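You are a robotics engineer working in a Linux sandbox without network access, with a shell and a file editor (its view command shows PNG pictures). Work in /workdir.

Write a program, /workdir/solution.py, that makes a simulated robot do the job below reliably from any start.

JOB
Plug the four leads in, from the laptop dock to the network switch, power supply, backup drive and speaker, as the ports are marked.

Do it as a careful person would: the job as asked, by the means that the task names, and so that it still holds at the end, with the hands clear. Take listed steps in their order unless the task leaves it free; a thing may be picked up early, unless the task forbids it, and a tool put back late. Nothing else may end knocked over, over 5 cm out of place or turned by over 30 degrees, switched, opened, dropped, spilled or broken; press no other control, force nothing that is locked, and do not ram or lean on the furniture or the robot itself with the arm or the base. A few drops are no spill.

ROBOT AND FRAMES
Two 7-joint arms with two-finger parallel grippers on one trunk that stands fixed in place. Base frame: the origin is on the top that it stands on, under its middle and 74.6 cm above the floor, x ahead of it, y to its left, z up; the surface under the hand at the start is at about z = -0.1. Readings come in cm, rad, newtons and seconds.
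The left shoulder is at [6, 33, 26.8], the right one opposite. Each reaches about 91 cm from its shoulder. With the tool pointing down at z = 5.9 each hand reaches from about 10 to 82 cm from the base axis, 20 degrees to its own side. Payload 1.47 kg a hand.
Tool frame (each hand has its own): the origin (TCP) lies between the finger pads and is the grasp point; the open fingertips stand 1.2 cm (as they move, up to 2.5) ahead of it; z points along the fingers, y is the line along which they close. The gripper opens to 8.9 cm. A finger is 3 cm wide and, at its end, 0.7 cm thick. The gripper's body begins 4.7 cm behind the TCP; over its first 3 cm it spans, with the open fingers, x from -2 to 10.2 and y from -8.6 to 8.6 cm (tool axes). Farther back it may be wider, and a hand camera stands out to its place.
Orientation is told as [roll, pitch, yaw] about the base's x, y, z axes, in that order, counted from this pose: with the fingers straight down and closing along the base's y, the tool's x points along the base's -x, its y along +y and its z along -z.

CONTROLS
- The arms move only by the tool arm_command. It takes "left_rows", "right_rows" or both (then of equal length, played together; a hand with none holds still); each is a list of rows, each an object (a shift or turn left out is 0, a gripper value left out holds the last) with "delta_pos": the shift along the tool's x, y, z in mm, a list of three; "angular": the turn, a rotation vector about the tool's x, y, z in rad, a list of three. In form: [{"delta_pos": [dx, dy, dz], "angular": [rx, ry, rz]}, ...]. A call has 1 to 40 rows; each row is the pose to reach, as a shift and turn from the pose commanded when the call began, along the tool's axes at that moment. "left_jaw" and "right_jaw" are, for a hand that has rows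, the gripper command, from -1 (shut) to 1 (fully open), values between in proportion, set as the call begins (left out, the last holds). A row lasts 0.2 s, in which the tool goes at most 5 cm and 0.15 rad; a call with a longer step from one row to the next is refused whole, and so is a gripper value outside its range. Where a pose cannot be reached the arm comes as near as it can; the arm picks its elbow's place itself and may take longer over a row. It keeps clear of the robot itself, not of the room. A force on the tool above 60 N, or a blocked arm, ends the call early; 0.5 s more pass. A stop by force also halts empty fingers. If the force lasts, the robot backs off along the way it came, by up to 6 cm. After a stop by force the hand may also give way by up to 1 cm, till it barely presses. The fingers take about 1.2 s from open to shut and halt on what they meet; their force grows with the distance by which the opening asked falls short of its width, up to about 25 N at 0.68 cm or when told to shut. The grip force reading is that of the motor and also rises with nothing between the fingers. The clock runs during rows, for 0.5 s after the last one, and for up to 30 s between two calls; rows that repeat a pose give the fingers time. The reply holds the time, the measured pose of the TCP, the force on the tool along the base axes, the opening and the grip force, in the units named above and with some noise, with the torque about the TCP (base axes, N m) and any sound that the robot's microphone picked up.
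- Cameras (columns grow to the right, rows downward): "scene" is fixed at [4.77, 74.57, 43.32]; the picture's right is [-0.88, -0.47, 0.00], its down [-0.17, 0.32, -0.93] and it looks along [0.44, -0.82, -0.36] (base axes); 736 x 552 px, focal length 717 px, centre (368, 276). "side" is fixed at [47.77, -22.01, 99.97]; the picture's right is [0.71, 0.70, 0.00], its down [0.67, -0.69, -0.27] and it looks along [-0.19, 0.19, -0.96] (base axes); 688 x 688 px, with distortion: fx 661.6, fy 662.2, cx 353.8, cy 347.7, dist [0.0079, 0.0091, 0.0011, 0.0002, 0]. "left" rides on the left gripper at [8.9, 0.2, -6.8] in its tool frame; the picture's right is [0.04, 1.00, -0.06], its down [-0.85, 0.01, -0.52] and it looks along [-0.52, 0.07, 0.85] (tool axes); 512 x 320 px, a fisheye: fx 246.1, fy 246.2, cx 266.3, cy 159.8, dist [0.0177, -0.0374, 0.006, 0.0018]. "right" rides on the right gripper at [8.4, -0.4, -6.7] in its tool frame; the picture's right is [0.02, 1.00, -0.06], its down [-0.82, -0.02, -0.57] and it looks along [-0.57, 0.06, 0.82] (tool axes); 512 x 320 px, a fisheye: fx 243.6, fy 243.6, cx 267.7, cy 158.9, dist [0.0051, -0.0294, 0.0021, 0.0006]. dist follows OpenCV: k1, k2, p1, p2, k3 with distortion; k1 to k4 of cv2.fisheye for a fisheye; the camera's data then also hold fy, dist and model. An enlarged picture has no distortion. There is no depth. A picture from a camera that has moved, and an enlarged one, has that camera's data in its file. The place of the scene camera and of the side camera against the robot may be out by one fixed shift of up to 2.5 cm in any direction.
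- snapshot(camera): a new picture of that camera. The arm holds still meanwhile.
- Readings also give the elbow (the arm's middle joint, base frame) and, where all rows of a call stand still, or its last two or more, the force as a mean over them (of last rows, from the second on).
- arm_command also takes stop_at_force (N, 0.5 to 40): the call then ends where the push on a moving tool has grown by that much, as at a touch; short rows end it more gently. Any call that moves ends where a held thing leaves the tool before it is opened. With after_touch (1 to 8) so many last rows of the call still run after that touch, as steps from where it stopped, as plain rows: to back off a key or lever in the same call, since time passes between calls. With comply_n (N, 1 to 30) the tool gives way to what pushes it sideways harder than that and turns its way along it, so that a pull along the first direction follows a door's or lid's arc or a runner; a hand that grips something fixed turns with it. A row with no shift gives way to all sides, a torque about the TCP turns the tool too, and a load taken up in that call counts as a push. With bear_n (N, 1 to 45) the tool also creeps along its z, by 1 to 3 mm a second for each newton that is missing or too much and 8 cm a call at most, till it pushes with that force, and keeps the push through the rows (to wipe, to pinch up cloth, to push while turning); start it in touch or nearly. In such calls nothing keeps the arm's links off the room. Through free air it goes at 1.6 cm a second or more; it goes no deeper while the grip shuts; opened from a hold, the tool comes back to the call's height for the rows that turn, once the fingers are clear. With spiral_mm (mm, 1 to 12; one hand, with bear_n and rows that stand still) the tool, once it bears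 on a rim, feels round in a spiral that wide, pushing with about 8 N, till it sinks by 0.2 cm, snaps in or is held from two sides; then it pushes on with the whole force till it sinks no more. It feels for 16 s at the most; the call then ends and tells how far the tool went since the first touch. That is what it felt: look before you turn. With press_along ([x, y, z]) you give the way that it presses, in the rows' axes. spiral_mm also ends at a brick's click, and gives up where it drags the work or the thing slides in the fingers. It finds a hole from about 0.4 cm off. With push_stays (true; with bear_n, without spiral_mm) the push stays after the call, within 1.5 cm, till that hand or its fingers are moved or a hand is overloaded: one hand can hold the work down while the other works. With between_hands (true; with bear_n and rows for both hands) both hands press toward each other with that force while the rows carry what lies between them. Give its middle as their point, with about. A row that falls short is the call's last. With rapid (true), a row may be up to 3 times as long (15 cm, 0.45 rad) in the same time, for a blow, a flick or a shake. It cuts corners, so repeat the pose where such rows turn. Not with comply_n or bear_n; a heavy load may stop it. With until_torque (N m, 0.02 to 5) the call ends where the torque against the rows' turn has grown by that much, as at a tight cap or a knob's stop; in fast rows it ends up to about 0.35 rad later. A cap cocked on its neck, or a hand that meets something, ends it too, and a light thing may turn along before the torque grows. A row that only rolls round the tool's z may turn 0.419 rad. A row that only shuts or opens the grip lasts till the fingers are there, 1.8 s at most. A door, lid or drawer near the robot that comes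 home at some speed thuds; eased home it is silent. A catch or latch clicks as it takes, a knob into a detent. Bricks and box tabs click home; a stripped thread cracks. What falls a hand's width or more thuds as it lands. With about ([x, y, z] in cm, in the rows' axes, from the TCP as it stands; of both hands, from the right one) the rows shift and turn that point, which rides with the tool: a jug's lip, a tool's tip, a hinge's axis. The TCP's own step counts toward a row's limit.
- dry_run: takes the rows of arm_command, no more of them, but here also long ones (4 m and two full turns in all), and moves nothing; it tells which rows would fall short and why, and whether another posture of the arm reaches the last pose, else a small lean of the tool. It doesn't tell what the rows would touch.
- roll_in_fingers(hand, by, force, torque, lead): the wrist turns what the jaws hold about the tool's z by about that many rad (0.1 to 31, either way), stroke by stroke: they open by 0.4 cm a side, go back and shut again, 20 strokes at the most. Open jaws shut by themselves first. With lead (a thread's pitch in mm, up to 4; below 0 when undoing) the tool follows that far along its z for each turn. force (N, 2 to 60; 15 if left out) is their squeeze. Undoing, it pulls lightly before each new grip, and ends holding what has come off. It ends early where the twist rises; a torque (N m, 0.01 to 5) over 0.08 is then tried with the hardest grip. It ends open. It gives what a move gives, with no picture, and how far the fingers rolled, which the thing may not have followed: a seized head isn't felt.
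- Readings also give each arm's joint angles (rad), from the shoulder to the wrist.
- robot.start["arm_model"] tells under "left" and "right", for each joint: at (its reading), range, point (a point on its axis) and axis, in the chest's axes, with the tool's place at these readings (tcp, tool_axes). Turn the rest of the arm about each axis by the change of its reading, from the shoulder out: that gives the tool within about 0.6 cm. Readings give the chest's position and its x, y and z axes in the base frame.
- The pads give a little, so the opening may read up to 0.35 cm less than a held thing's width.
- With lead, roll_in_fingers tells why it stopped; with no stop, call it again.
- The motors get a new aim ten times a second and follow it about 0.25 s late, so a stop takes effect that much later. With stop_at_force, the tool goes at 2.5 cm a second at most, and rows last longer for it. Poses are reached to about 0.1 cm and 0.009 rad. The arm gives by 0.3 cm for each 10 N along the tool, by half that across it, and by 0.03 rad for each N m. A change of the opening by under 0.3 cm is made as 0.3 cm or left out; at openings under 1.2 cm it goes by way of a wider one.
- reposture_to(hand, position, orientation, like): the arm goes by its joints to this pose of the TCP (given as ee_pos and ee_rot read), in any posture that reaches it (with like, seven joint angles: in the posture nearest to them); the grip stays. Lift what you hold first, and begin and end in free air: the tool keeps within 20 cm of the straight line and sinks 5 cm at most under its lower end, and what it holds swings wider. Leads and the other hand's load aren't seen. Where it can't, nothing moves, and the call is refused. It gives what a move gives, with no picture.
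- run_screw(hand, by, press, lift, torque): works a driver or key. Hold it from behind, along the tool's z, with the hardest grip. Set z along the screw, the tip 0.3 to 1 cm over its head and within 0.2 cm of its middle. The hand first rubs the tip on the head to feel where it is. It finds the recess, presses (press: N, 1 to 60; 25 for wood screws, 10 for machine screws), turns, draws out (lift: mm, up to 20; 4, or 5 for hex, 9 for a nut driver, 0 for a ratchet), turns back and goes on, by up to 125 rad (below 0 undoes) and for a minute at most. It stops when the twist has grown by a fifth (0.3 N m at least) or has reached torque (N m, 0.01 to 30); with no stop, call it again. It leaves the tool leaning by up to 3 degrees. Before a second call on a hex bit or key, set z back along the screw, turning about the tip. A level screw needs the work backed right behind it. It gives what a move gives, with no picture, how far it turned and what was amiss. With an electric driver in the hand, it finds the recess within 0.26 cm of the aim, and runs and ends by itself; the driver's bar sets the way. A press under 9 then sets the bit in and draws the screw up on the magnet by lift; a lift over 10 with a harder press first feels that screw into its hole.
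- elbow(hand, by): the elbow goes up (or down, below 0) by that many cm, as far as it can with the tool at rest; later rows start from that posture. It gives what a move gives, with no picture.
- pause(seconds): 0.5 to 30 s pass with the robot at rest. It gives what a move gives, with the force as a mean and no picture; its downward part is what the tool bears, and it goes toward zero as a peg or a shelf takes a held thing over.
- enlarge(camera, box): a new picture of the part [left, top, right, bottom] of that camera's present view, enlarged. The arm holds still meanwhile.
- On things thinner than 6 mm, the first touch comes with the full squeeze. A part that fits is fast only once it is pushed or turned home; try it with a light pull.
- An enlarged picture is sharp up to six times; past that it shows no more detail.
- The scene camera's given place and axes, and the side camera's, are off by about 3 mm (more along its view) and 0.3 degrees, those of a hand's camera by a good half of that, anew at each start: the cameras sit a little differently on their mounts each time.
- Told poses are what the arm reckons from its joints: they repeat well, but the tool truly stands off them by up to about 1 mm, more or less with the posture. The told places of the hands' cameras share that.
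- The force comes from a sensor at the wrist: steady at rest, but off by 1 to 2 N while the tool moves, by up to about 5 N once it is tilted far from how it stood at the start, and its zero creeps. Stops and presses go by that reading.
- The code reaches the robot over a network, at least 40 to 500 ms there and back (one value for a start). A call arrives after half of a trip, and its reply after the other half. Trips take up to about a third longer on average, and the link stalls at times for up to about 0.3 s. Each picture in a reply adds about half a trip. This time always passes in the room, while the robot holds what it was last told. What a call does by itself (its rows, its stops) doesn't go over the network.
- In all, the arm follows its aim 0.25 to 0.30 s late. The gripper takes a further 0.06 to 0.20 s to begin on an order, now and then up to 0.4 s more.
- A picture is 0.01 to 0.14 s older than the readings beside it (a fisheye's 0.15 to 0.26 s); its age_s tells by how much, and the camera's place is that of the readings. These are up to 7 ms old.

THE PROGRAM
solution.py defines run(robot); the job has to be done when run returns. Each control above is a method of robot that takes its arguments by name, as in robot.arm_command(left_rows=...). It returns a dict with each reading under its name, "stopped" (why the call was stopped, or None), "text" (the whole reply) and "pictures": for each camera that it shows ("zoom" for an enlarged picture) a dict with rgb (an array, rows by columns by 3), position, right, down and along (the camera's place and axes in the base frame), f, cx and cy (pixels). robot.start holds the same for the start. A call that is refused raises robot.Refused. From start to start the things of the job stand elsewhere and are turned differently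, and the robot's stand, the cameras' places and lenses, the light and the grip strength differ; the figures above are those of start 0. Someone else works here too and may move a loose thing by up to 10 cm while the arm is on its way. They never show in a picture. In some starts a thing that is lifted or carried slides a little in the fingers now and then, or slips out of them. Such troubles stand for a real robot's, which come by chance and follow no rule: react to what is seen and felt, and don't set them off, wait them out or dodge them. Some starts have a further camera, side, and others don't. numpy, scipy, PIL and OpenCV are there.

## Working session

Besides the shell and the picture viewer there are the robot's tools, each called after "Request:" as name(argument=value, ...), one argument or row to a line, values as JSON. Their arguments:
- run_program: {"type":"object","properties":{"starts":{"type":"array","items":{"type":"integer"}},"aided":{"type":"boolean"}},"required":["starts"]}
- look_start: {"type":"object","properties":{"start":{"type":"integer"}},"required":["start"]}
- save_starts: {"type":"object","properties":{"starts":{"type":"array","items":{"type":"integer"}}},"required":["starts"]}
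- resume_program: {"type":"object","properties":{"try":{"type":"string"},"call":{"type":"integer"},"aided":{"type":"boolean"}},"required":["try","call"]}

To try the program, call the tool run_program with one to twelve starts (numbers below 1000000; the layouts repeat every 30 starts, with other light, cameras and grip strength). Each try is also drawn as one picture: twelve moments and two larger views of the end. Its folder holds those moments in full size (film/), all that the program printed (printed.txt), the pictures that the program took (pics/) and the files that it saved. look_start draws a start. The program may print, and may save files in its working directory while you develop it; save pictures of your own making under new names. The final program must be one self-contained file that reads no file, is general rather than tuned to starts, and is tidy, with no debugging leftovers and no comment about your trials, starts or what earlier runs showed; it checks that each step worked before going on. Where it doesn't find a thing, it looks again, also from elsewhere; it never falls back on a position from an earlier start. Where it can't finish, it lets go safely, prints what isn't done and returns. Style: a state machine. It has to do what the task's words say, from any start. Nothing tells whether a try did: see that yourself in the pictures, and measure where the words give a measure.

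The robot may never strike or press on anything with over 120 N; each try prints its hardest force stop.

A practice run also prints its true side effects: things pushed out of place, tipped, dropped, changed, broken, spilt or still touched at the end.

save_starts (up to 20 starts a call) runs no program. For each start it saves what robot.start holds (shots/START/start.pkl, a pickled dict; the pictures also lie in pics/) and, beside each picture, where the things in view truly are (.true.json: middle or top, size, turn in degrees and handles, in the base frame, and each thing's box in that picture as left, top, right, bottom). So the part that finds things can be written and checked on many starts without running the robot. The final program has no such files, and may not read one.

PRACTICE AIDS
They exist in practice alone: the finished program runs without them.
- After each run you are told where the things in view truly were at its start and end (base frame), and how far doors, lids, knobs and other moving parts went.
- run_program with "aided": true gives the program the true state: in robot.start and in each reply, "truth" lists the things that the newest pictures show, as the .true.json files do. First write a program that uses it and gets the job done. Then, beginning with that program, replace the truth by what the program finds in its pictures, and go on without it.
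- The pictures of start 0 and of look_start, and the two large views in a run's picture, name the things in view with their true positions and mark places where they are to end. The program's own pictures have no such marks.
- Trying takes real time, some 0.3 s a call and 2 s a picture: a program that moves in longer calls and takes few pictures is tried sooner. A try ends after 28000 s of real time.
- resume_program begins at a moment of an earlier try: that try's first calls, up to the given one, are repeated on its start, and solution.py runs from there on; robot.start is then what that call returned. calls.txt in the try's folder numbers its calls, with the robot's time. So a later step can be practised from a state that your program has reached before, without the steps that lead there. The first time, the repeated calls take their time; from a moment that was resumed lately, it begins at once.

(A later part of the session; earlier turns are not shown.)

Request:
run_program(
  starts=[142,97,99,103,105,111],
)

```text
start 142: the program ran to its end; ended at 1247 s after 738 calls; force stops 0; side effects: none; picture: runs/029_start142/film.png
truly, at the start (base frame, cm): network lead middle [45.2, 6.7, 2.5]; network plug middle [60.4, -3.9, 0.5], turned -63.0 degrees; network plug middle [46.6, 24.4, 0.5], turned -65.0 degrees; power lead middle [36.7, 10.9, 0.4]; power plug middle [46.4, 4.0, 0.4], turned -120.0 degrees; power plug middle [40.7, 13.4, 0.5], turned -123.0 degrees; drive lead middle [31.8, -10.6, 0.1]; drive plug middle [39.7, -12.3, 0.3], turned -154.0 degrees; drive plug middle [32.3, -21.2, 0.3], turned -149.0 degrees; sound lead middle [31.0, -13.4, 0.1]; sound plug middle [43.0, -1.3, 0.4], turned -147.0 degrees; sound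 plug middle [41.5, -27.1, 0.4], turned -69.0 degrees
truly, at the end (base frame, cm): network lead middle [49.0, 11.3, 3.0]; network plug middle [58.6, 1.3, 0.6], turned -27.0 degrees; network plug middle [47.5, 32.8, 2.8], turned -87.0 degrees; power lead middle [40.4, 12.6, 2.4]; power plug middle [47.5, 18.3, 2.8], turned 90.0 degrees; power plug middle [47.4, 6.0, 2.9], turned 90.0 degrees; drive lead middle [40.4, -13.5, 1.8]; drive plug middle [47.7, -7.2, 2.8], turned -89.0 degrees; drive plug middle [47.9, -19.6, 2.8], turned -89.0 degrees; sound lead middle [35.5, -18.9, 0.8]; sound plug middle [48.0, -2.8, 2.8], turned -89.0 degrees; sound plug middle [48.4, -34.1, 2.8], turned -89.0 degrees
F.nTTTTTTF.pF.p.d.d.s.sRsTTTTT
fetch_plug: the network lead is out of reach x7; fetch_plug: the network lead caught on the way x4; Not done: the network lead is not plugged into the laptop dock.; END t 1247 cpu 77; WANT 47.8,1.6 47.4,32.8 47.5,6.0 47.3,18.3 47.5,-7.4 47.7,-19.7 47.9,-3.0 48.2,-34.2 z2.9 x1

start 97: the program ran to its end; ended at 682 s after 336 calls; force stops 0; side effects: none; picture: runs/029_start97/film.png
truly, at the start (base frame, cm): network lead middle [27.7, 29.0, -0.5]; network plug middle [39.6, 11.0, -0.1], turned -124.0 degrees; network plug middle [40.6, 44.7, -0.2], turned -91.0 degrees; power lead middle [32.3, 16.7, -0.5]; power plug middle [40.2, 14.7, -0.2], turned -69.0 degrees; power plug middle [36.3, 25.7, -0.2], turned -59.0 degrees; drive lead middle [34.3, -11.3, -0.6]; drive plug middle [41.8, -7.9, -0.3], turned -100.0 degrees; drive plug middle [41.1, -19.0, -0.3], turned -112.0 degrees; sound lead middle [31.5, -8.8, -0.6]; sound plug middle [44.4, 0.3, -0.2], turned -165.0 degrees; sound plug middle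 [38.8, -27.6, -0.2], turned -98.0 degrees
truly, at the end (base frame, cm): network lead middle [32.3, 25.0, 0.2]; network plug middle [46.3, 10.9, 2.2], turned -84.0 degrees; network plug middle [42.7, 42.0, 2.2], turned -83.0 degrees; power lead middle [38.3, 20.2, 1.4]; power plug middle [45.5, 15.3, 2.2], turned -84.0 degrees; power plug middle [44.1, 27.6, 2.2], turned -84.0 degrees; drive lead middle [40.5, -4.5, 1.1]; drive plug middle [47.0, 2.2, 2.2], turned -83.0 degrees; drive plug middle [48.5, -10.1, 2.2], turned -84.0 degrees; sound lead middle [35.9, -10.5, 0.2]; sound plug middle [46.9, 6.6, 2.2], turned -83.0 degrees; sound plug middle [50.5, -24.5, 2.2], turned -84.0 degrees
.n.n.p.pF.s.sRs.s.d.d
push_home: the sound plug did not go home; END t 682 cpu 40; WANT 46.2,10.9 42.6,42.0 45.4,15.3 44.0,27.6 46.9,2.2 48.3,-10.1 46.8,6.6 50.4,-24.4 z2.3 x1

start 99: the program ran to its end; ended at 666 s after 362 calls; force stops 0; side effects: none; picture: runs/029_start99/film.png
truly, at the start (base frame, cm): network lead middle [26.6, 29.8, -0.1]; network plug middle [25.4, 10.0, 0.3], turned -99.0 degrees; network plug middle [47.6, 40.4, 0.3], turned -78.0 degrees; power lead middle [37.9, 21.5, 0.0]; power plug middle [46.3, 16.0, 0.3], turned -88.0 degrees; power plug middle [43.9, 30.1, 0.3], turned -51.0 degrees; drive lead middle [30.9, -10.9, -0.1]; drive plug middle [36.8, -2.3, 0.2], turned -94.0 degrees; drive plug middle [38.0, -17.2, 0.2], turned -65.0 degrees; sound lead middle [26.3, -14.4, -0.1]; sound plug middle [39.9, 2.7, 0.3], turned -71.0 degrees; sound plug middle [35.8, -32.3, 0.3], turned -96.0 degrees
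truly, at the end (base frame, cm): network lead middle [34.5, 22.8, 0.6]; network plug middle [45.1, 4.4, 2.7], turned -95.0 degrees; network plug middle [47.9, 35.6, 2.7], turned -95.0 degrees; power lead middle [38.5, 16.1, 1.6]; power plug middle [45.2, 8.8, 2.7], turned -95.0 degrees; power plug middle [46.3, 21.1, 2.7], turned -95.0 degrees; drive lead middle [36.1, -9.8, 1.1]; drive plug middle [44.0, -4.3, 2.7], turned -95.0 degrees; drive plug middle [42.9, -16.7, 2.6], turned -95.0 degrees; sound lead middle [31.4, -13.8, 0.7]; sound plug middle [44.7, 0.0, 2.7], turned -95.0 degrees; sound plug middle [42.0, -31.2, 2.7], turned -95.0 degrees
FF.s.s.n.n.pF.p.d.d
free_plug: the network lead caught on the way; END t 666 cpu 53; WANT 45.0,4.4 47.8,35.6 45.2,8.8 46.3,21.1 44.0,-4.2 43.0,-16.6 44.7,-0.0 42.0,-31.1 z2.8 x1

start 103: the program ran to its end; ended at 1022 s after 544 calls; force stops 0; side effects: none; picture: runs/029_start103/film.png
truly, at the start (base frame, cm): network lead middle [26.0, 34.1, -0.1]; network plug middle [24.5, 12.7, 0.3], turned -168.0 degrees; network plug middle [40.4, 33.8, 0.3], turned -123.0 degrees; power lead middle [43.7, 24.0, -0.1]; power plug middle [48.8, 15.2, 0.3], turned -147.0 degrees; power plug middle [52.2, 26.2, 0.3], turned -106.0 degrees; drive lead middle [30.3, -8.0, -0.1]; drive plug middle [35.5, -4.0, 0.2], turned -122.0 degrees; drive plug middle [38.1, -15.2, 0.2], turned -109.0 degrees; sound lead middle [21.1, -10.2, -0.1]; sound plug middle [36.8, 1.3, 0.3], turned -120.0 degrees; sound plug middle [28.1, -25.3, 0.3], turned -71.0 degrees
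truly, at the end (base frame, cm): network lead middle [39.7, 22.8, 0.6]; network plug middle [48.7, 4.9, 2.7], turned -97.0 degrees; network plug middle [52.5, 35.9, 2.6], turned -97.0 degrees; power lead middle [42.5, 16.3, 1.4]; power plug middle [48.9, 9.3, 2.6], turned -97.0 degrees; power plug middle [50.4, 21.6, 2.7], turned -97.0 degrees; drive lead middle [39.8, -9.7, 1.6]; drive plug middle [47.3, -3.8, 2.6], turned -97.0 degrees; drive plug middle [45.8, -16.1, 2.7], turned -97.0 degrees; sound lead middle [33.8, -13.2, 0.7]; sound plug middle [48.2, 0.5, 2.6], turned -97.0 degrees; sound plug middle [44.3, -30.5, 2.7], turned -97.0 degrees
.n.nF.pF.p.d.d.s.sRs.sRs.sRs.sRs.s
push_home: the sound plug did not go home x4; END t 1022 cpu 55; WANT 48.5,4.8 52.4,35.8 48.7,9.1 50.3,21.5 47.1,-3.8 45.6,-16.1 48.0,0.4 44.2,-30.5 z2.7 x1

start 105: the program ran to its end; ended at 461 s after 265 calls; force stops 0; side effects: none; picture: runs/029_start105/film.png
truly, at the start (base frame, cm): network lead middle [26.0, 24.4, -0.4]; network plug middle [27.5, 4.8, 0.0], turned -100.0 degrees; network plug middle [46.9, 35.2, 0.0], turned -92.0 degrees; power lead middle [43.9, 22.3, -0.3]; power plug middle [51.0, 14.3, 0.0], turned -126.0 degrees; power plug middle [51.3, 26.6, 0.0], turned -105.0 degrees; drive lead middle [35.9, -15.7, -0.4]; drive plug middle [41.1, -3.9, -0.1], turned -43.0 degrees; drive plug middle [42.4, -23.0, -0.1], turned -72.0 degrees; sound lead middle [23.5, -14.0, -0.4]; sound plug middle [34.4, 4.1, 0.0], turned -72.0 degrees; sound plug middle [37.2, -30.8, 0.0], turned -112.0 degrees
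truly, at the end (base frame, cm): network lead middle [38.2, 21.5, 0.4]; network plug middle [49.0, 3.9, 2.4], turned -97.0 degrees; network plug middle [52.7, 35.0, 2.4], turned -97.0 degrees; power lead middle [42.6, 15.1, 1.4]; power plug middle [49.2, 8.3, 2.4], turned -97.0 degrees; power plug middle [50.7, 20.6, 2.4], turned -97.0 degrees; drive lead middle [39.6, -9.6, 1.2]; drive plug middle [47.6, -4.8, 2.4], turned -97.0 degrees; drive plug middle [46.2, -17.1, 2.4], turned -97.0 degrees; sound lead middle [34.4, -14.6, 0.4]; sound plug middle [48.5, -0.5, 2.4], turned -97.0 degrees; sound plug middle [44.6, -31.5, 2.4], turned -97.0 degrees
.n.nF.p.p.d.d.s.s
END t 461 cpu 36; WANT 48.8,3.9 52.5,35.0 49.1,8.3 50.6,20.6 47.5,-4.9 46.1,-17.2 48.4,-0.5 44.7,-31.6 z2.5 x1

start 111: the program ran to its end; ended at 748 s after 378 calls; force stops 0; side effects: none; picture: runs/029_start111/film.png
truly, at the start (base frame, cm): network lead middle [27.5, 17.9, -0.1]; network plug middle [37.0, 6.6, 0.3], turned -63.0 degrees; network plug middle [42.2, 34.1, 0.3], turned -46.0 degrees; power lead middle [38.9, 26.0, -0.1]; power plug middle [39.3, 16.9, 0.2], turned -158.0 degrees; power plug middle [48.2, 24.9, 0.2], turned -124.0 degrees; drive lead middle [33.6, -3.6, 0.0]; drive plug middle [42.1, 1.6, 0.1], turned -100.0 degrees; drive plug middle [39.9, -10.6, 0.1], turned -100.0 degrees; sound lead middle [29.1, -19.0, -0.1]; sound plug middle [36.2, -5.1, 0.3], turned -128.0 degrees; sound plug middle [44.7, -28.2, 0.2], turned -61.0 degrees
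truly, at the end (base frame, cm): network lead middle [34.6, 18.5, 0.6]; network plug middle [46.7, 2.5, 2.6], turned -92.0 degrees; network plug middle [47.5, 33.8, 2.6], turned -92.0 degrees; power lead middle [39.8, 12.9, 1.3]; power plug middle [46.3, 6.9, 2.6], turned -92.0 degrees; power plug middle [46.9, 19.3, 2.6], turned -92.0 degrees; drive lead middle [38.6, -12.5, 1.4]; drive plug middle [46.1, -6.3, 2.6], turned -91.0 degrees; drive plug middle [45.8, -18.7, 2.6], turned -92.0 degrees; sound lead middle [33.4, -17.9, 0.6]; sound plug middle [46.6, -1.9, 2.6], turned -92.0 degrees; sound plug middle [45.8, -33.2, 2.7], turned -92.0 degrees
.d.d.n.F.n.pF.p.sF.sRs
pick: the fingers came down on something; END t 748 cpu 53; WANT 46.4,2.5 47.3,33.8 46.3,6.9 46.7,19.3 45.9,-6.3 45.6,-18.7 46.4,-1.9 45.6,-33.2 z2.7 x1
```

```bash
cd /workdir && wc -l parts/*.py && cat build.sh && cat dev/p.sh && cat parts/p6_job.py
```

```text
  221 parts/p1_geometry.py
  138 parts/p2_ports.py
  248 parts/p3_plugs.py
  158 parts/p4_hand.py
  150 parts/p5_desk.py
  500 parts/p6_job.py
 1415 total
#!/bin/bash
cd /workdir
python - "$@" <<'P'
import glob,sys
s='\n\n'.join(open(f).read().rstrip('\n')+'\n' for f in sorted(glob.glob('parts/p*.py')))
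if len(sys.argv)>1: s+=open('dev/spy.py').read()+'\nONLY=None; LIMIT=1000\n'+'\n'.join(sys.argv[2:])
compile(s,'solution.py','exec'); open('solution.py','w').write(s); print(s.count('\n'),'lines')
P
#!/bin/bash
# p.sh run from to
sed -E 's/hardest press of base, trunk or arm so far: ([0-9]+) N//; s/stops so far: [0-9]+, the hardest at [0-9]+ N//; s/stopped in row ([0-9]+) \((left|right) hand\): /STOP\1 /; s/the force on the tool changed by as much.*/touch/; s/; the commanded pose.*//; s/.stop_at_force.: /g/; s/the (left|right) tool went since the first touch/went/; s/ +/ /g; s/\{\}//' /workdir/runs/${1/_/_start}/trace.txt | sed -n "${2:-1},${3:-\$}p"
# -------------------------------------------------------------------- the job

class State(Enum):
    GET_READY = auto()
    READ_PORTS = auto()
    TAKE_STOCK = auto()
    FIND_PLUG = auto()
    FETCH_PLUG = auto()
    FOLLOW_CORD = auto()
    GAUGE_PORT = auto()
    CHECK_BELOW = auto()
    SIGHT_PLUG = auto()
    FREE_PLUG = auto()
    PICK = auto()
    CARRY = auto()
    PUSH_HOME = auto()
    CHECK_SEAT = auto()
    REGRIP = auto()
    RECOVER = auto()
    WITHDRAW = auto()
    DONE = auto()


TRIES = 8                   # for a port, in each round
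ROUNDS = 3
PLAY = 1.0                  # of the open fingers round what they take
SKIM = 0.06                 # the fingers lengthen by this as they shut
ENTERED = 0.28              # a tip's depth from which it is surely in the port
TOUCH = 3.5
PUSHES = 18, 26, 34, 42


class Job:
    """The state machine: each state is a method that returns the next state."""

    def __init__(self, robot):
        self.robot = robot
        self.hands = [Hand(robot, name) for name in ("left", "right")]
        self.hand = self.hands[0]       # the one at work; the other rests
        self.desk = None
        self.port = self.plug = self.grip = None        # those being worked with
        self.taken_at = None            # the pose in which the hand took what it holds
        self.awkward = []               # places at which taking a plug failed
        self.mistaken = []              # places at which a closer look showed no plug
        self.unchecked = []             # ports to be looked at
        self.brought_forward = []       # leads that lay in another one's way
        self.round = 1

    def run(self):
        state = State.GET_READY
        while state is not State.DONE:
            try:
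                state = getattr(self, state.name.lower())()
            except (Setback, self.robot.Refused) as trouble:
                print(f"{state.name.lower()}: {trouble}")
                state = self.after_setback(state)
        self.report()

    def after_setback(self, state):
        if state is State.WITHDRAW:
            return State.DONE
        if self.desk is None:
            return State.WITHDRAW
        return State.TAKE_STOCK if state is State.RECOVER else State.RECOVER

    def report(self):
        if self.desk is None:
            print("Not done: the ports were not found, so no lead is plugged in.")
            return
        for port in self.desk.ports:
            if not port.plugged:
                print(f"Not done: the {port.lead.name} lead is not plugged into the {port.device}.")

    # ---- moving the hands

    def use(self, hand):
        if hand is not self.hand:
            self.travel(FOLDED[self.hand.name][0])
            self.hand = hand
        return hand

    def nearest_hands(self, *points):
        return sorted(self.hands, key=lambda hand: max(level_distance(points, SHOULDERS[hand.name])))

    def choose_hand(self, *poses):
        """Put the nearest hand that reaches these poses to work; False if neither does."""
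        return any(self.use(hand).reaches(*poses) for hand in self.nearest_hands(*poses))

    def travel(self, pose, opening=FULL_OPENING):
        """Take the empty hand to a pose, or as near as it gets."""
        hand = self.hand
        if self.desk is None:
            return hand.move(pose, opening=opening)
        points = hand_points(FULL_OPENING) if min(opening, hand.opening) > 8 else opening_hand()
        return hand.move(*self.desk.route(hand.pose, pose, points), opening=opening)

    def look_from(self, point, yaw, slant, distance):
        """Bring the camera over a point; where that is out of reach, it looks from farther back."""
        hand, lean = self.hand, max(slant - 0.55, 0)
        poses = [self.desk.viewpoint(hand, point, yaw, slant + back, distance, lean + back) for back in (0, 0.15, 0.3)]
        self.travel(next((pose for pose in poses if stretch(hand, pose) < 0), poses[-1]))

    def straddle(self, pose, width):
        """Lower the fingers to this pose, astride something of that width."""
        if not self.travel(self.desk.room_over(pose, 3), width + PLAY):
            raise Setback("the hand did not get over the lead")
        self.hand.set_opening(width + PLAY)
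        return self.hand.move(pose, step=0.24, guard=2 * TOUCH)

    def shut_on(self, narrowest, widest):
        self.hand.set_opening(0)
        self.taken_at = self.hand.pose
        if not narrowest < self.hand.opening < widest:
            raise Setback(f"the fingers shut to {self.hand.opening} cm")

    def reach_down(self, pose, width):
        """Set the fingers on the desk at this pose, astride something of that width."""
        hand = self.hand
        if self.straddle(shifted(pose, 0.7 * UP), width):
            hand.move(shifted(pose, -0.6 * UP), step=0.1, guard=TOUCH)
        over_desk = hand.pose[2] + SKIM - pose[2]
        if over_desk > 0.2:
            raise Setback("the fingers came down on something")
        self.desk.felt(self.desk.height + over_desk)
        hand.shift(SKIM * UP)

    def pinch(self, pose, width):
        self.awkward.append(from_tool(pose, [0, 0, FINGER_END]))
        self.reach_down(pose, width)
        self.shut_on(max(width - 0.3, 0.1), width + 0.45)

    def lay_down(self, *way):
        if not self.hand.move(*way, step=0.5, guard=8):
            raise Setback(f"the {self.port.lead.name} lead caught on the way")
        self.release()
        self.awkward.clear()

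    def release(self):
        """Open the fingers a little and draw them out upward, till they have room to open fully."""
        hand = self.hand
        if self.taken_at is not None:
            hand.set_opening(hand.opening + PLAY + 0.2)
            self.taken_at = None
        hand.move(self.desk.room_over(hand.pose, 5 if hand.pose[2] < self.desk.height + 8 else 0), step=1.2)

    # ---- the states

    def get_ready(self):
        for hand in self.hands:
            hand.take_posture(DRAWN_BACK)
        for hand in self.hands:
            hand.take_posture(FOLDED)
            hand.calibrate()
        return State.READ_PORTS

    def read_ports(self):
        """Go along the row of devices until both ports of every lead are read."""
        ports = []

        def row_at(y):
            mouths = np.array([port.mouth for port in ports])
            if len(ports) < 2 or np.ptp(mouths[:, 1]) < 8:
                return 45.0
            return np.clip(np.polyval(np.polyfit(mouths[:, 1], mouths[:, 0], 1), y), 33, 58)

        for y in (-7, -24, 12, 32, 50, 41, 22, 3, -16, -25, -2):
            hand = self.use(self.hands[y < 0])
            self.travel(make_pose([row_at(y) - 7, y, 19.5], 0.0, 0.15))
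            for aside in (y - 11, y, y + 11):
                for port in find_ports(hand.look([row_at(aside), aside, 3.5], 8)):
                    rivals = [p for p in ports if level_distance(p.mouth, port.mouth) < 3]
                    if all(port.match > rival.match for rival in rivals):
                        ports = [p for p in ports if p not in rivals] + [port]
            pairs = [sorted((p for p in ports if p.lead is lead), key=lambda p: -p.match)[:2] for lead in LEADS]
            if all(len(pair) == 2 for pair in pairs):
                self.desk = Desk(pairs)
                return State.TAKE_STOCK
        raise Setback("not all ports could be read")

    def waiting(self):
        return [port for port in self.desk.ports if not port.plugged and port.tries < TRIES * self.round]

    def take_stock(self):
        """Go on with the leads.  All ports are looked over after each round, and when a plug is heard to pop out."""
        along_the_row = sorted(self.desk.ports, key=lambda port: port.mouth[1])
        for hand in self.hands:
            if "pop" in hand.heard:
                hand.heard, self.unchecked = "", along_the_row
        if self.unchecked:
            self.port = self.unchecked.pop(0)
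            return State.CHECK_SEAT
        if self.waiting():
            return State.FIND_PLUG
        if self.round == ROUNDS or self.round > 1 and all(port.plugged for port in along_the_row):
            return State.WITHDRAW
        self.round, self.unchecked = self.round + 1, along_the_row
        return State.TAKE_STOCK

    def lookouts(self, lead):
        """Spots to search, and how to look: before the lead's ports, then among the devices and farther off."""
        first, second = (port.mouth for port in sorted(self.desk.ends(lead), key=lambda port: port.plugged))
        across = unit(second - first)
        for before, inward, slant, distance in ((10, 4, 0.3, 33), (2, 2, 0.1, 33), (22, 6, 0.15, 33),
                                                (-10, 0, 0.3, 24), (6, 15, 0.1, 33), (9, -8, 0.2, 33)):
            for mouth in (first + inward * across, second - inward * across):
                yield self.desk.before(mouth, before), slant, distance

    def survey(self, spot, slant=0.2, distance=30):
        self.use(self.nearest_hands(spot)[0])
        self.look_from(spot, self.desk.yaw, slant, distance)
        return self.desk.chart(self.hand, spot, 15)

    def loose_plugs(self, lead, chart):
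        """The lead's plugs that lie in the chart, each checked in a picture of its own."""
        desk, found = self.desk, []
        for guess in chart.plugs(lead)[:4]:
            is_mains = desk.local(guess.middle)[0] > 6 and lead.is_black
            if not is_mains:
                found += desk.chart(self.hand, guess.along(-0.8), 5.5).plugs(lead)
        for plug in found:
            plug.match -= 0.1 * sum(level_distance(plug.middle, place) < 1.5 for place in self.mistaken)
        return [plug for plug in found if plug.match > LIKELY]

    def find_plug(self):
        """Take the next lead that is not in yet, and choose one of its plugs and the port for it."""
        waiting = self.waiting()
        lead = waiting[0].lead
        waiting[0].tries += 1
        ports = [port for port in self.desk.ends(lead) if not port.plugged]
        plugs = []
        for lookout in self.lookouts(lead):
            plugs = distinct(plugs + self.loose_plugs(lead, self.survey(*lookout)))[:len(ports)]
            if plugs and plugs[0].match > SURE:
                plugs = [plug for plug in plugs if plug.match > SURE]
                break
        if not plugs:
            self.take_up(waiting[0])
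            return State.FOLLOW_CORD if lead.is_black else State.FETCH_PLUG
        pairs = min((list(zip(order, plugs)) for order in permutations(ports)),
                    key=lambda pairs: sum(level_distance(port.mouth, plug.middle) ** 2 for port, plug in pairs))
        self.take_up(*min(pairs, key=lambda pair: (pair[0] not in waiting, ports.index(pair[0]))))
        return State.GAUGE_PORT

    def take_up(self, port, plug=None):
        self.port, self.plug, self.grip = port, plug, self.desk.grip_for(port, GRIPS, 0.3)

    def fetch_plug(self):
        """If the lead's cord lies over a device, lift the plug out from behind it by that cord."""
        desk, lead = self.desk, self.port.lead
        for device in sorted(desk.devices(), key=lambda device: device.distance(self.port.mouth))[:3]:
            hand = self.use(self.nearest_hands(device.top)[0])
            self.look_from(device.top, desk.yaw, 0.2, 28)
            chart = DeskMap(hand.look(device.top, 12), device.top[2], hand.solids(), device.is_under, 0.1)
            if cord := chart.cord_across(lead):
                break
        else:
            return State.FOLLOW_CORD
        spot, yaw = cord
        between_ports = np.mean([port.mouth for port in desk.ends(lead)], 0)
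        taking, laying = (make_pose(place + UP * FINGER_END, yaw) for place in (spot, desk.before(between_ports, 17)))
        if not self.choose_hand(taking, laying):
            raise Setback(f"the {lead.name} lead is out of reach")
        self.pinch(taking, 2 * CORD_RADIUS)
        lifted = shifted(taking, 10 * UP + 5 * unit((laying - taking)[:3] * [1, 1, 0]))
        self.lay_down(lifted, *desk.route(lifted, shifted(laying, 0.3 * UP), hand_points(1.0), device.size[2] + 9))
        return State.TAKE_STOCK

    def follow_cord(self):
        """A hidden plug must be where the cord from the other plug goes out of sight."""
        lead = self.port.lead
        start = next((plug_at(port) for port in self.desk.ends(lead) if port.plugged), None)
        for _ in range(5 if start else 0):
            cord = self.survey(self.desk.under(start.along(-8))).cord(start)
            if len(cord) < 14:
                break
            start, self.plug = plug_ending(lead, cord[-10], cord[-6]), plug_ending(lead, cord[-1], cord[-5])
        if self.plug is None:
            raise Setback(f"no loose {lead.name} plug is to be seen")
        return State.FREE_PLUG

    def room_for_fingers(self):
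        return self.desk.clearance(self.grip.pose(self.plug), hand_points(self.plug.lead.body[1] + PLAY))

    def gauge_port(self):
        """Choose the hand, and measure the port from near by with that hand's own camera."""
        port, plug = self.port, self.plug
        if (self.room_for_fingers() < 0 or abs(wrap(plug.yaw - port.yaw)) > 2.0
                or not self.choose_hand(self.grip.pose(plug), self.desk.seated_pose(port, self.grip))):
            return State.FREE_PLUG
        for turned in (0.0, 0.4, -0.4):
            self.look_from(port.mouth, port.yaw + turned, 0.72, 19)
            near = [seen for seen in find_ports(self.hand.look(port.mouth + UP, 4))
                    if seen.lead is port.lead and np.linalg.norm(seen.mouth - port.mouth) < 1.5]
            if near:
                port.mouth[:2] = near[0].mouth[:2]
                break
        return State.CHECK_BELOW

    def check_below(self):
        """A lead with a plug on the desk below this port goes first, or it would be boxed in."""
        below = self.desk.before(self.port.mouth, 3)
        others = {port.lead for port in self.waiting()} - {self.port.lead, *self.brought_forward}
        chart = others and self.desk.chart(self.hand, below, 7)
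        for lead in LEADS:
            if lead in others and any(plug.match > SURE and level_distance(plug.middle, below) < 4
                                      for plug in chart.plugs(lead)):
                self.brought_forward.append(lead)
                self.desk.ports.sort(key=lambda port: port.lead is not lead)
                return State.FIND_PLUG
        return State.SIGHT_PLUG

    def close_up(self):
        """Find the chosen plug anew from straight above, for it may have been moved."""
        for _ in range(3):
            last = self.plug
            self.look_from(last.middle, self.desk.yaw + np.clip(wrap(last.yaw - self.desk.yaw), -1.2, 1.2), 0.25, 18)
            chart = self.desk.chart(self.hand, last.along(-0.8), 5.5)
            plugs = chart.plugs(last.lead)
            if not plugs:
                break
            self.plug = max(plugs, key=lambda plug: plug.match - 0.05 * level_distance(plug.middle, last.middle))
            if level_distance(self.plug.middle, last.middle) < 1.5 and abs(wrap(self.plug.yaw - last.yaw)) < 0.4:
                return chart
        self.mistaken.append(self.plug.middle)
        raise Setback(f"the {self.plug.lead.name} plug is not where it was seen")

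    def sight_plug(self):
        """Go on to take the plug only if the fingers have room beside it."""
        chart = self.close_up()
        plug, width = self.plug, self.plug.lead.body[1]
        tips = from_tool(self.grip.pose(plug), [0, 0, FINGER_END])
        if (self.room_for_fingers() < 0.35
                or chart.clutter(plug.lead, tips, plug.yaw, FINGER_HALF + 0.1, width / 2 + 1.35) > 0.4
                or any(level_distance(plug.middle, place) < 1.0 for place in self.awkward)):
            return State.FREE_PLUG
        return State.PICK

    def holds(self, chart, cord):
        """Ways to pinch the plug or its cord that have room: cost, pose, length from the plug, width."""
        plug, desk = self.plug, self.desk
        ways = [(grip.pose(plug), 0.0, plug.lead.body[1]) for grip in (*GRIPS[:2], Grip(0.3, 0.12)) if plug.match]
        for k in range(3, min(len(cord) - 3, 36)):
            x, y, _ = cord[k - 3] - cord[k + 3]
            yaw = np.arctan2(y, x)
            pose = make_pose(cord[k - 2:k + 3].mean(0) + UP * FINGER_END, yaw if abs(yaw) < 2.0 else wrap(yaw + np.pi))
            ways.append((pose, level_distance(plug.middle, plug.tail) + k * CORD_STEP, 2 * CORD_RADIUS))
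        for pose, length, width in ways:
            tips = from_tool(pose, [0, 0, FINGER_END])
            if abs(pose[5]) < 2.2 and desk.clearance(pose, hand_points(width + PLAY)) > 0.4:
                footprint = np.array([FINGER_HALF, (width + PLAY) / 2 + FINGER_THICK])
                clutter = sum(chart.clutter(plug.lead, tips, pose[5], *footprint + rim, dark=0.7) for rim in (0.1, 0.4))
                failures = sum(level_distance(tips, place) < 1.5 for place in self.awkward)
                yield length + 30 * clutter + 15 * failures, pose, length, width

    def free_place(self, chart, cord, length):
        """Where to lay the plug: bare desk before its port, within the reach of its cord."""
        plug, desk = self.plug, self.desk
        tied = any(port.plugged for port in desk.ends(plug.lead))
        slack = 0.85 * (len(cord) * CORD_STEP - max(length - 2.4, 0))
        front = desk.before(self.port.mouth, 10)

        def cost(place):
            strain = level_distance(place.along(-max(length, 2.4) - 1.5), cord[-1]) - slack
            return (6 * chart.clutter(plug.lead, place.middle, place.yaw, 3.2, 3.2)
                    + 6 * (1 - chart.read(chart.seen, place.middle[None])[0]) + 3 * tied * max(strain, 0)
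                    + 3 * max(3.5 - level_distance(place.middle, plug.middle), 0)
                    + 0.3 * level_distance(place.middle, plug.middle) + 0.4 * level_distance(place.middle, front)
                    + 3 * cramp(self.grip.pose(place)) + abs(wrap(place.yaw - plug.yaw)) + 1.5 * abs(place.yaw - desk.yaw))

        places = [Plug(plug.lead, desk.before(self.port.mouth, before) + aside * leftward(desk.yaw), desk.yaw + turned, 1)
                  for before in range(7, 20, 2) for aside in range(-10, 13, 2) for turned in (-1.2, -0.8, -0.4, 0, 0.5)]
        return next(place for place in sorted(places, key=cost)
                    if desk.clearance(self.grip.pose(place), hand_points(3.0)) > 1.3)

    def free_plug(self):
        """Move a plug that cannot be taken as it lies to a free place, by its body or its cord."""
        desk, chart = self.desk, self.survey(self.plug.along(-4))
        self.plug = next((p for p in chart.plugs(self.plug.lead) if level_distance(p.middle, self.plug.middle) < 1.0), self.plug)
        cord = chart.cord(self.plug)
        holds = sorted(self.holds(chart, cord), key=lambda hold: hold[0])
        for hand, (_, taking, length, width) in product(self.nearest_hands(self.plug.middle), holds):
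            if not self.use(hand).reaches(taking):
                continue
            place = self.free_place(chart, cord, length)
            if length:
                reverse = np.pi * np.sign(taking[5]) * (ahead(taking[5]) @ (self.plug.middle - taking[:3]) < 0)
                laying = make_pose(place.along(-length) + UP * FINGER_END, np.clip(place.yaw + reverse, -2.0, 2.0))
            else:
                laying = pose_putting(to_tool(taking, desk.under(self.plug.middle)), place.middle, place.yaw, -taking[4])
            if hand.reaches(taking, laying):
                break
        else:
            self.mistaken.append(self.plug.middle)
            raise Setback(f"there is no room to take the {self.plug.lead.name} lead")
        self.pinch(taking, width)
        points = hand_points(width) if length else np.vstack([hand_points(width), to_tool(hand.pose, plug_points(self.plug))])
        over = shifted(laying, 1.5 * (ahead(place.yaw) + UP))
        self.lay_down(*desk.route(hand.pose, over, points, lowest=4.5), shifted(laying, 0.3 * UP))
        return State.TAKE_STOCK

    def pick(self):
        plug, width = self.plug, self.grip.width(self.plug.lead)
        self.awkward.append(plug.middle)
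        self.reach_down(self.grip.pose(plug), max(width, 1.0))
        self.shut_on(width - 0.2, width + 0.17)
        self.awkward.pop()
        return State.CARRY

    def carry(self):
        """Bring the plug's tip before the port."""
        hand, port, plug = self.hand, self.port, self.plug
        goal = shifted(self.desk.seated_pose(port, self.grip), -(port.lead.tip + 0.8) * ahead(port.yaw))
        points = np.vstack([hand_points(plug.lead.body[1]), to_tool(self.taken_at, plug_points(plug))])
        if not hand.move(*self.desk.route(hand.pose, goal, points), step=1.0, guard=8):
            raise Setback(f"the {plug.lead.name} plug did not get to its port")
        hand.move(goal)
        if hand.opening < self.grip.width(plug.lead) - 0.25:
            raise Setback(f"the {plug.lead.name} plug slipped from the fingers")
        return State.PUSH_HOME

    def push_home(self):
        """Feel the tip into the port, and push ever harder until it snaps in."""
        hand, port = self.hand, self.port
        inward, seated = ahead(port.yaw), self.desk.seated_pose(port, self.grip)
        tip = to_tool(seated, port.mouth + port.lead.tip * inward)

        def depth():
            return (from_tool(hand.pose, tip) - port.mouth) @ inward

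        def snapped(earlier=hand.heard.count("snap")):
            return hand.heard.count("snap") > earlier

        def can_push():
            return self.grip.is_firm and hand.opening > 0.4 and ENTERED < depth() < port.lead.tip + 1.0

        hand.move(shifted(seated, 0.3 * inward), step=0.1, guard=TOUCH)
        hand.feel(10 * inward, tip, comply_n=2)
        if depth() < ENTERED and not snapped():
            hand.feel(10 * inward, tip, comply_n=30, spiral_mm=4)
        if not self.grip.is_firm and not snapped() and ENTERED < depth() < port.lead.tip - 0.7:
            hand.press(10 * inward, tip, rock=self.grip.rock)
        for force in PUSHES:
            if not can_push():
                break
            hand.press(force * inward, tip)
            if force > PUSHES[0] and can_push() and not snapped() and not port.plugged:
                hand.press((force - 8) * inward, tip, rock=self.grip.rock)     # frees a plug that is held askew
            if snapped() or port.plugged and force > port.push:
                port.push = force
                break
        port.plugged |= snapped()
        hand.shift(0.6 * inward, step=0.06, guard=TOUCH)        # the last bit; after its stop the arm eases off
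        is_second_grip = self.grip in SECOND_GRIPS
        if not port.plugged and (depth() < ENTERED or is_second_grip):
            hand.move(shifted(seated, -(port.lead.tip + 1.0) * inward), step=0.2, guard=35)
            raise Setback(f"the {port.lead.name} plug did not go home")
        self.release()
        return State.TAKE_STOCK if is_second_grip else State.CHECK_SEAT

    def check_seat(self):
        """Look at a port from above.  A plug counts as home only if it has both felt and looked so."""
        port, home = self.port, plug_at(self.port)
        if level_distance(port.mouth, self.hand.pose) > 6:
            self.use(self.nearest_hands(port.mouth)[0])
        self.look_from(home.middle, port.yaw, 0.25, 18)
        standoff = self.desk.chart(self.hand, home.along(-1.5), 5.0, port).standoff(home)
        if standoff is None and not port.plugged or standoff is not None and standoff < 0.22 and port.plugged:
            return State.TAKE_STOCK
        self.plug = plug_at(port, standoff or 0.0)
        return State.REGRIP

    def regrip(self):
        """Take a plug that sits in its port by the boot, where the fingers can push on its shoulders."""
        port, (length, width, _) = self.port, self.port.lead.body
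        self.grip = self.desk.grip_for(port, SECOND_GRIPS, 1.2)
        behind = self.plug.front - port.mouth - (length + 0.15 - self.grip.gap) * ahead(port.yaw)
        taking = shifted(self.desk.seated_pose(port, self.grip), behind)
        if not self.choose_hand(taking) or not self.straddle(taking, width):
            raise Setback(f"the hand did not get round the {port.lead.name} plug")
        was_plugged, port.plugged = port.plugged, False
        self.shut_on(0.2, width + 0.2)
        port.plugged = was_plugged
        self.taken_at = shifted(taking, -6 * ahead(port.yaw) - 1.6 * UP)
        return State.PUSH_HOME

    def recover(self):
        """Lay down what the hand holds where it was taken, and lift the hand clear."""
        hand = self.hand
        if self.taken_at is not None and hand.opening > 0.2 and hand.pose[2] > self.taken_at[2] + 0.5:
            hand.move(*self.desk.route(hand.pose, shifted(self.taken_at, 0.2 * UP), hand_points(2.0)), step=1.0, guard=6)
        self.release()
        return State.TAKE_STOCK

    def withdraw(self):
        self.travel(FOLDED[self.hand.name][0])
        return State.DONE


def run(robot):
    Job(robot).run()
```

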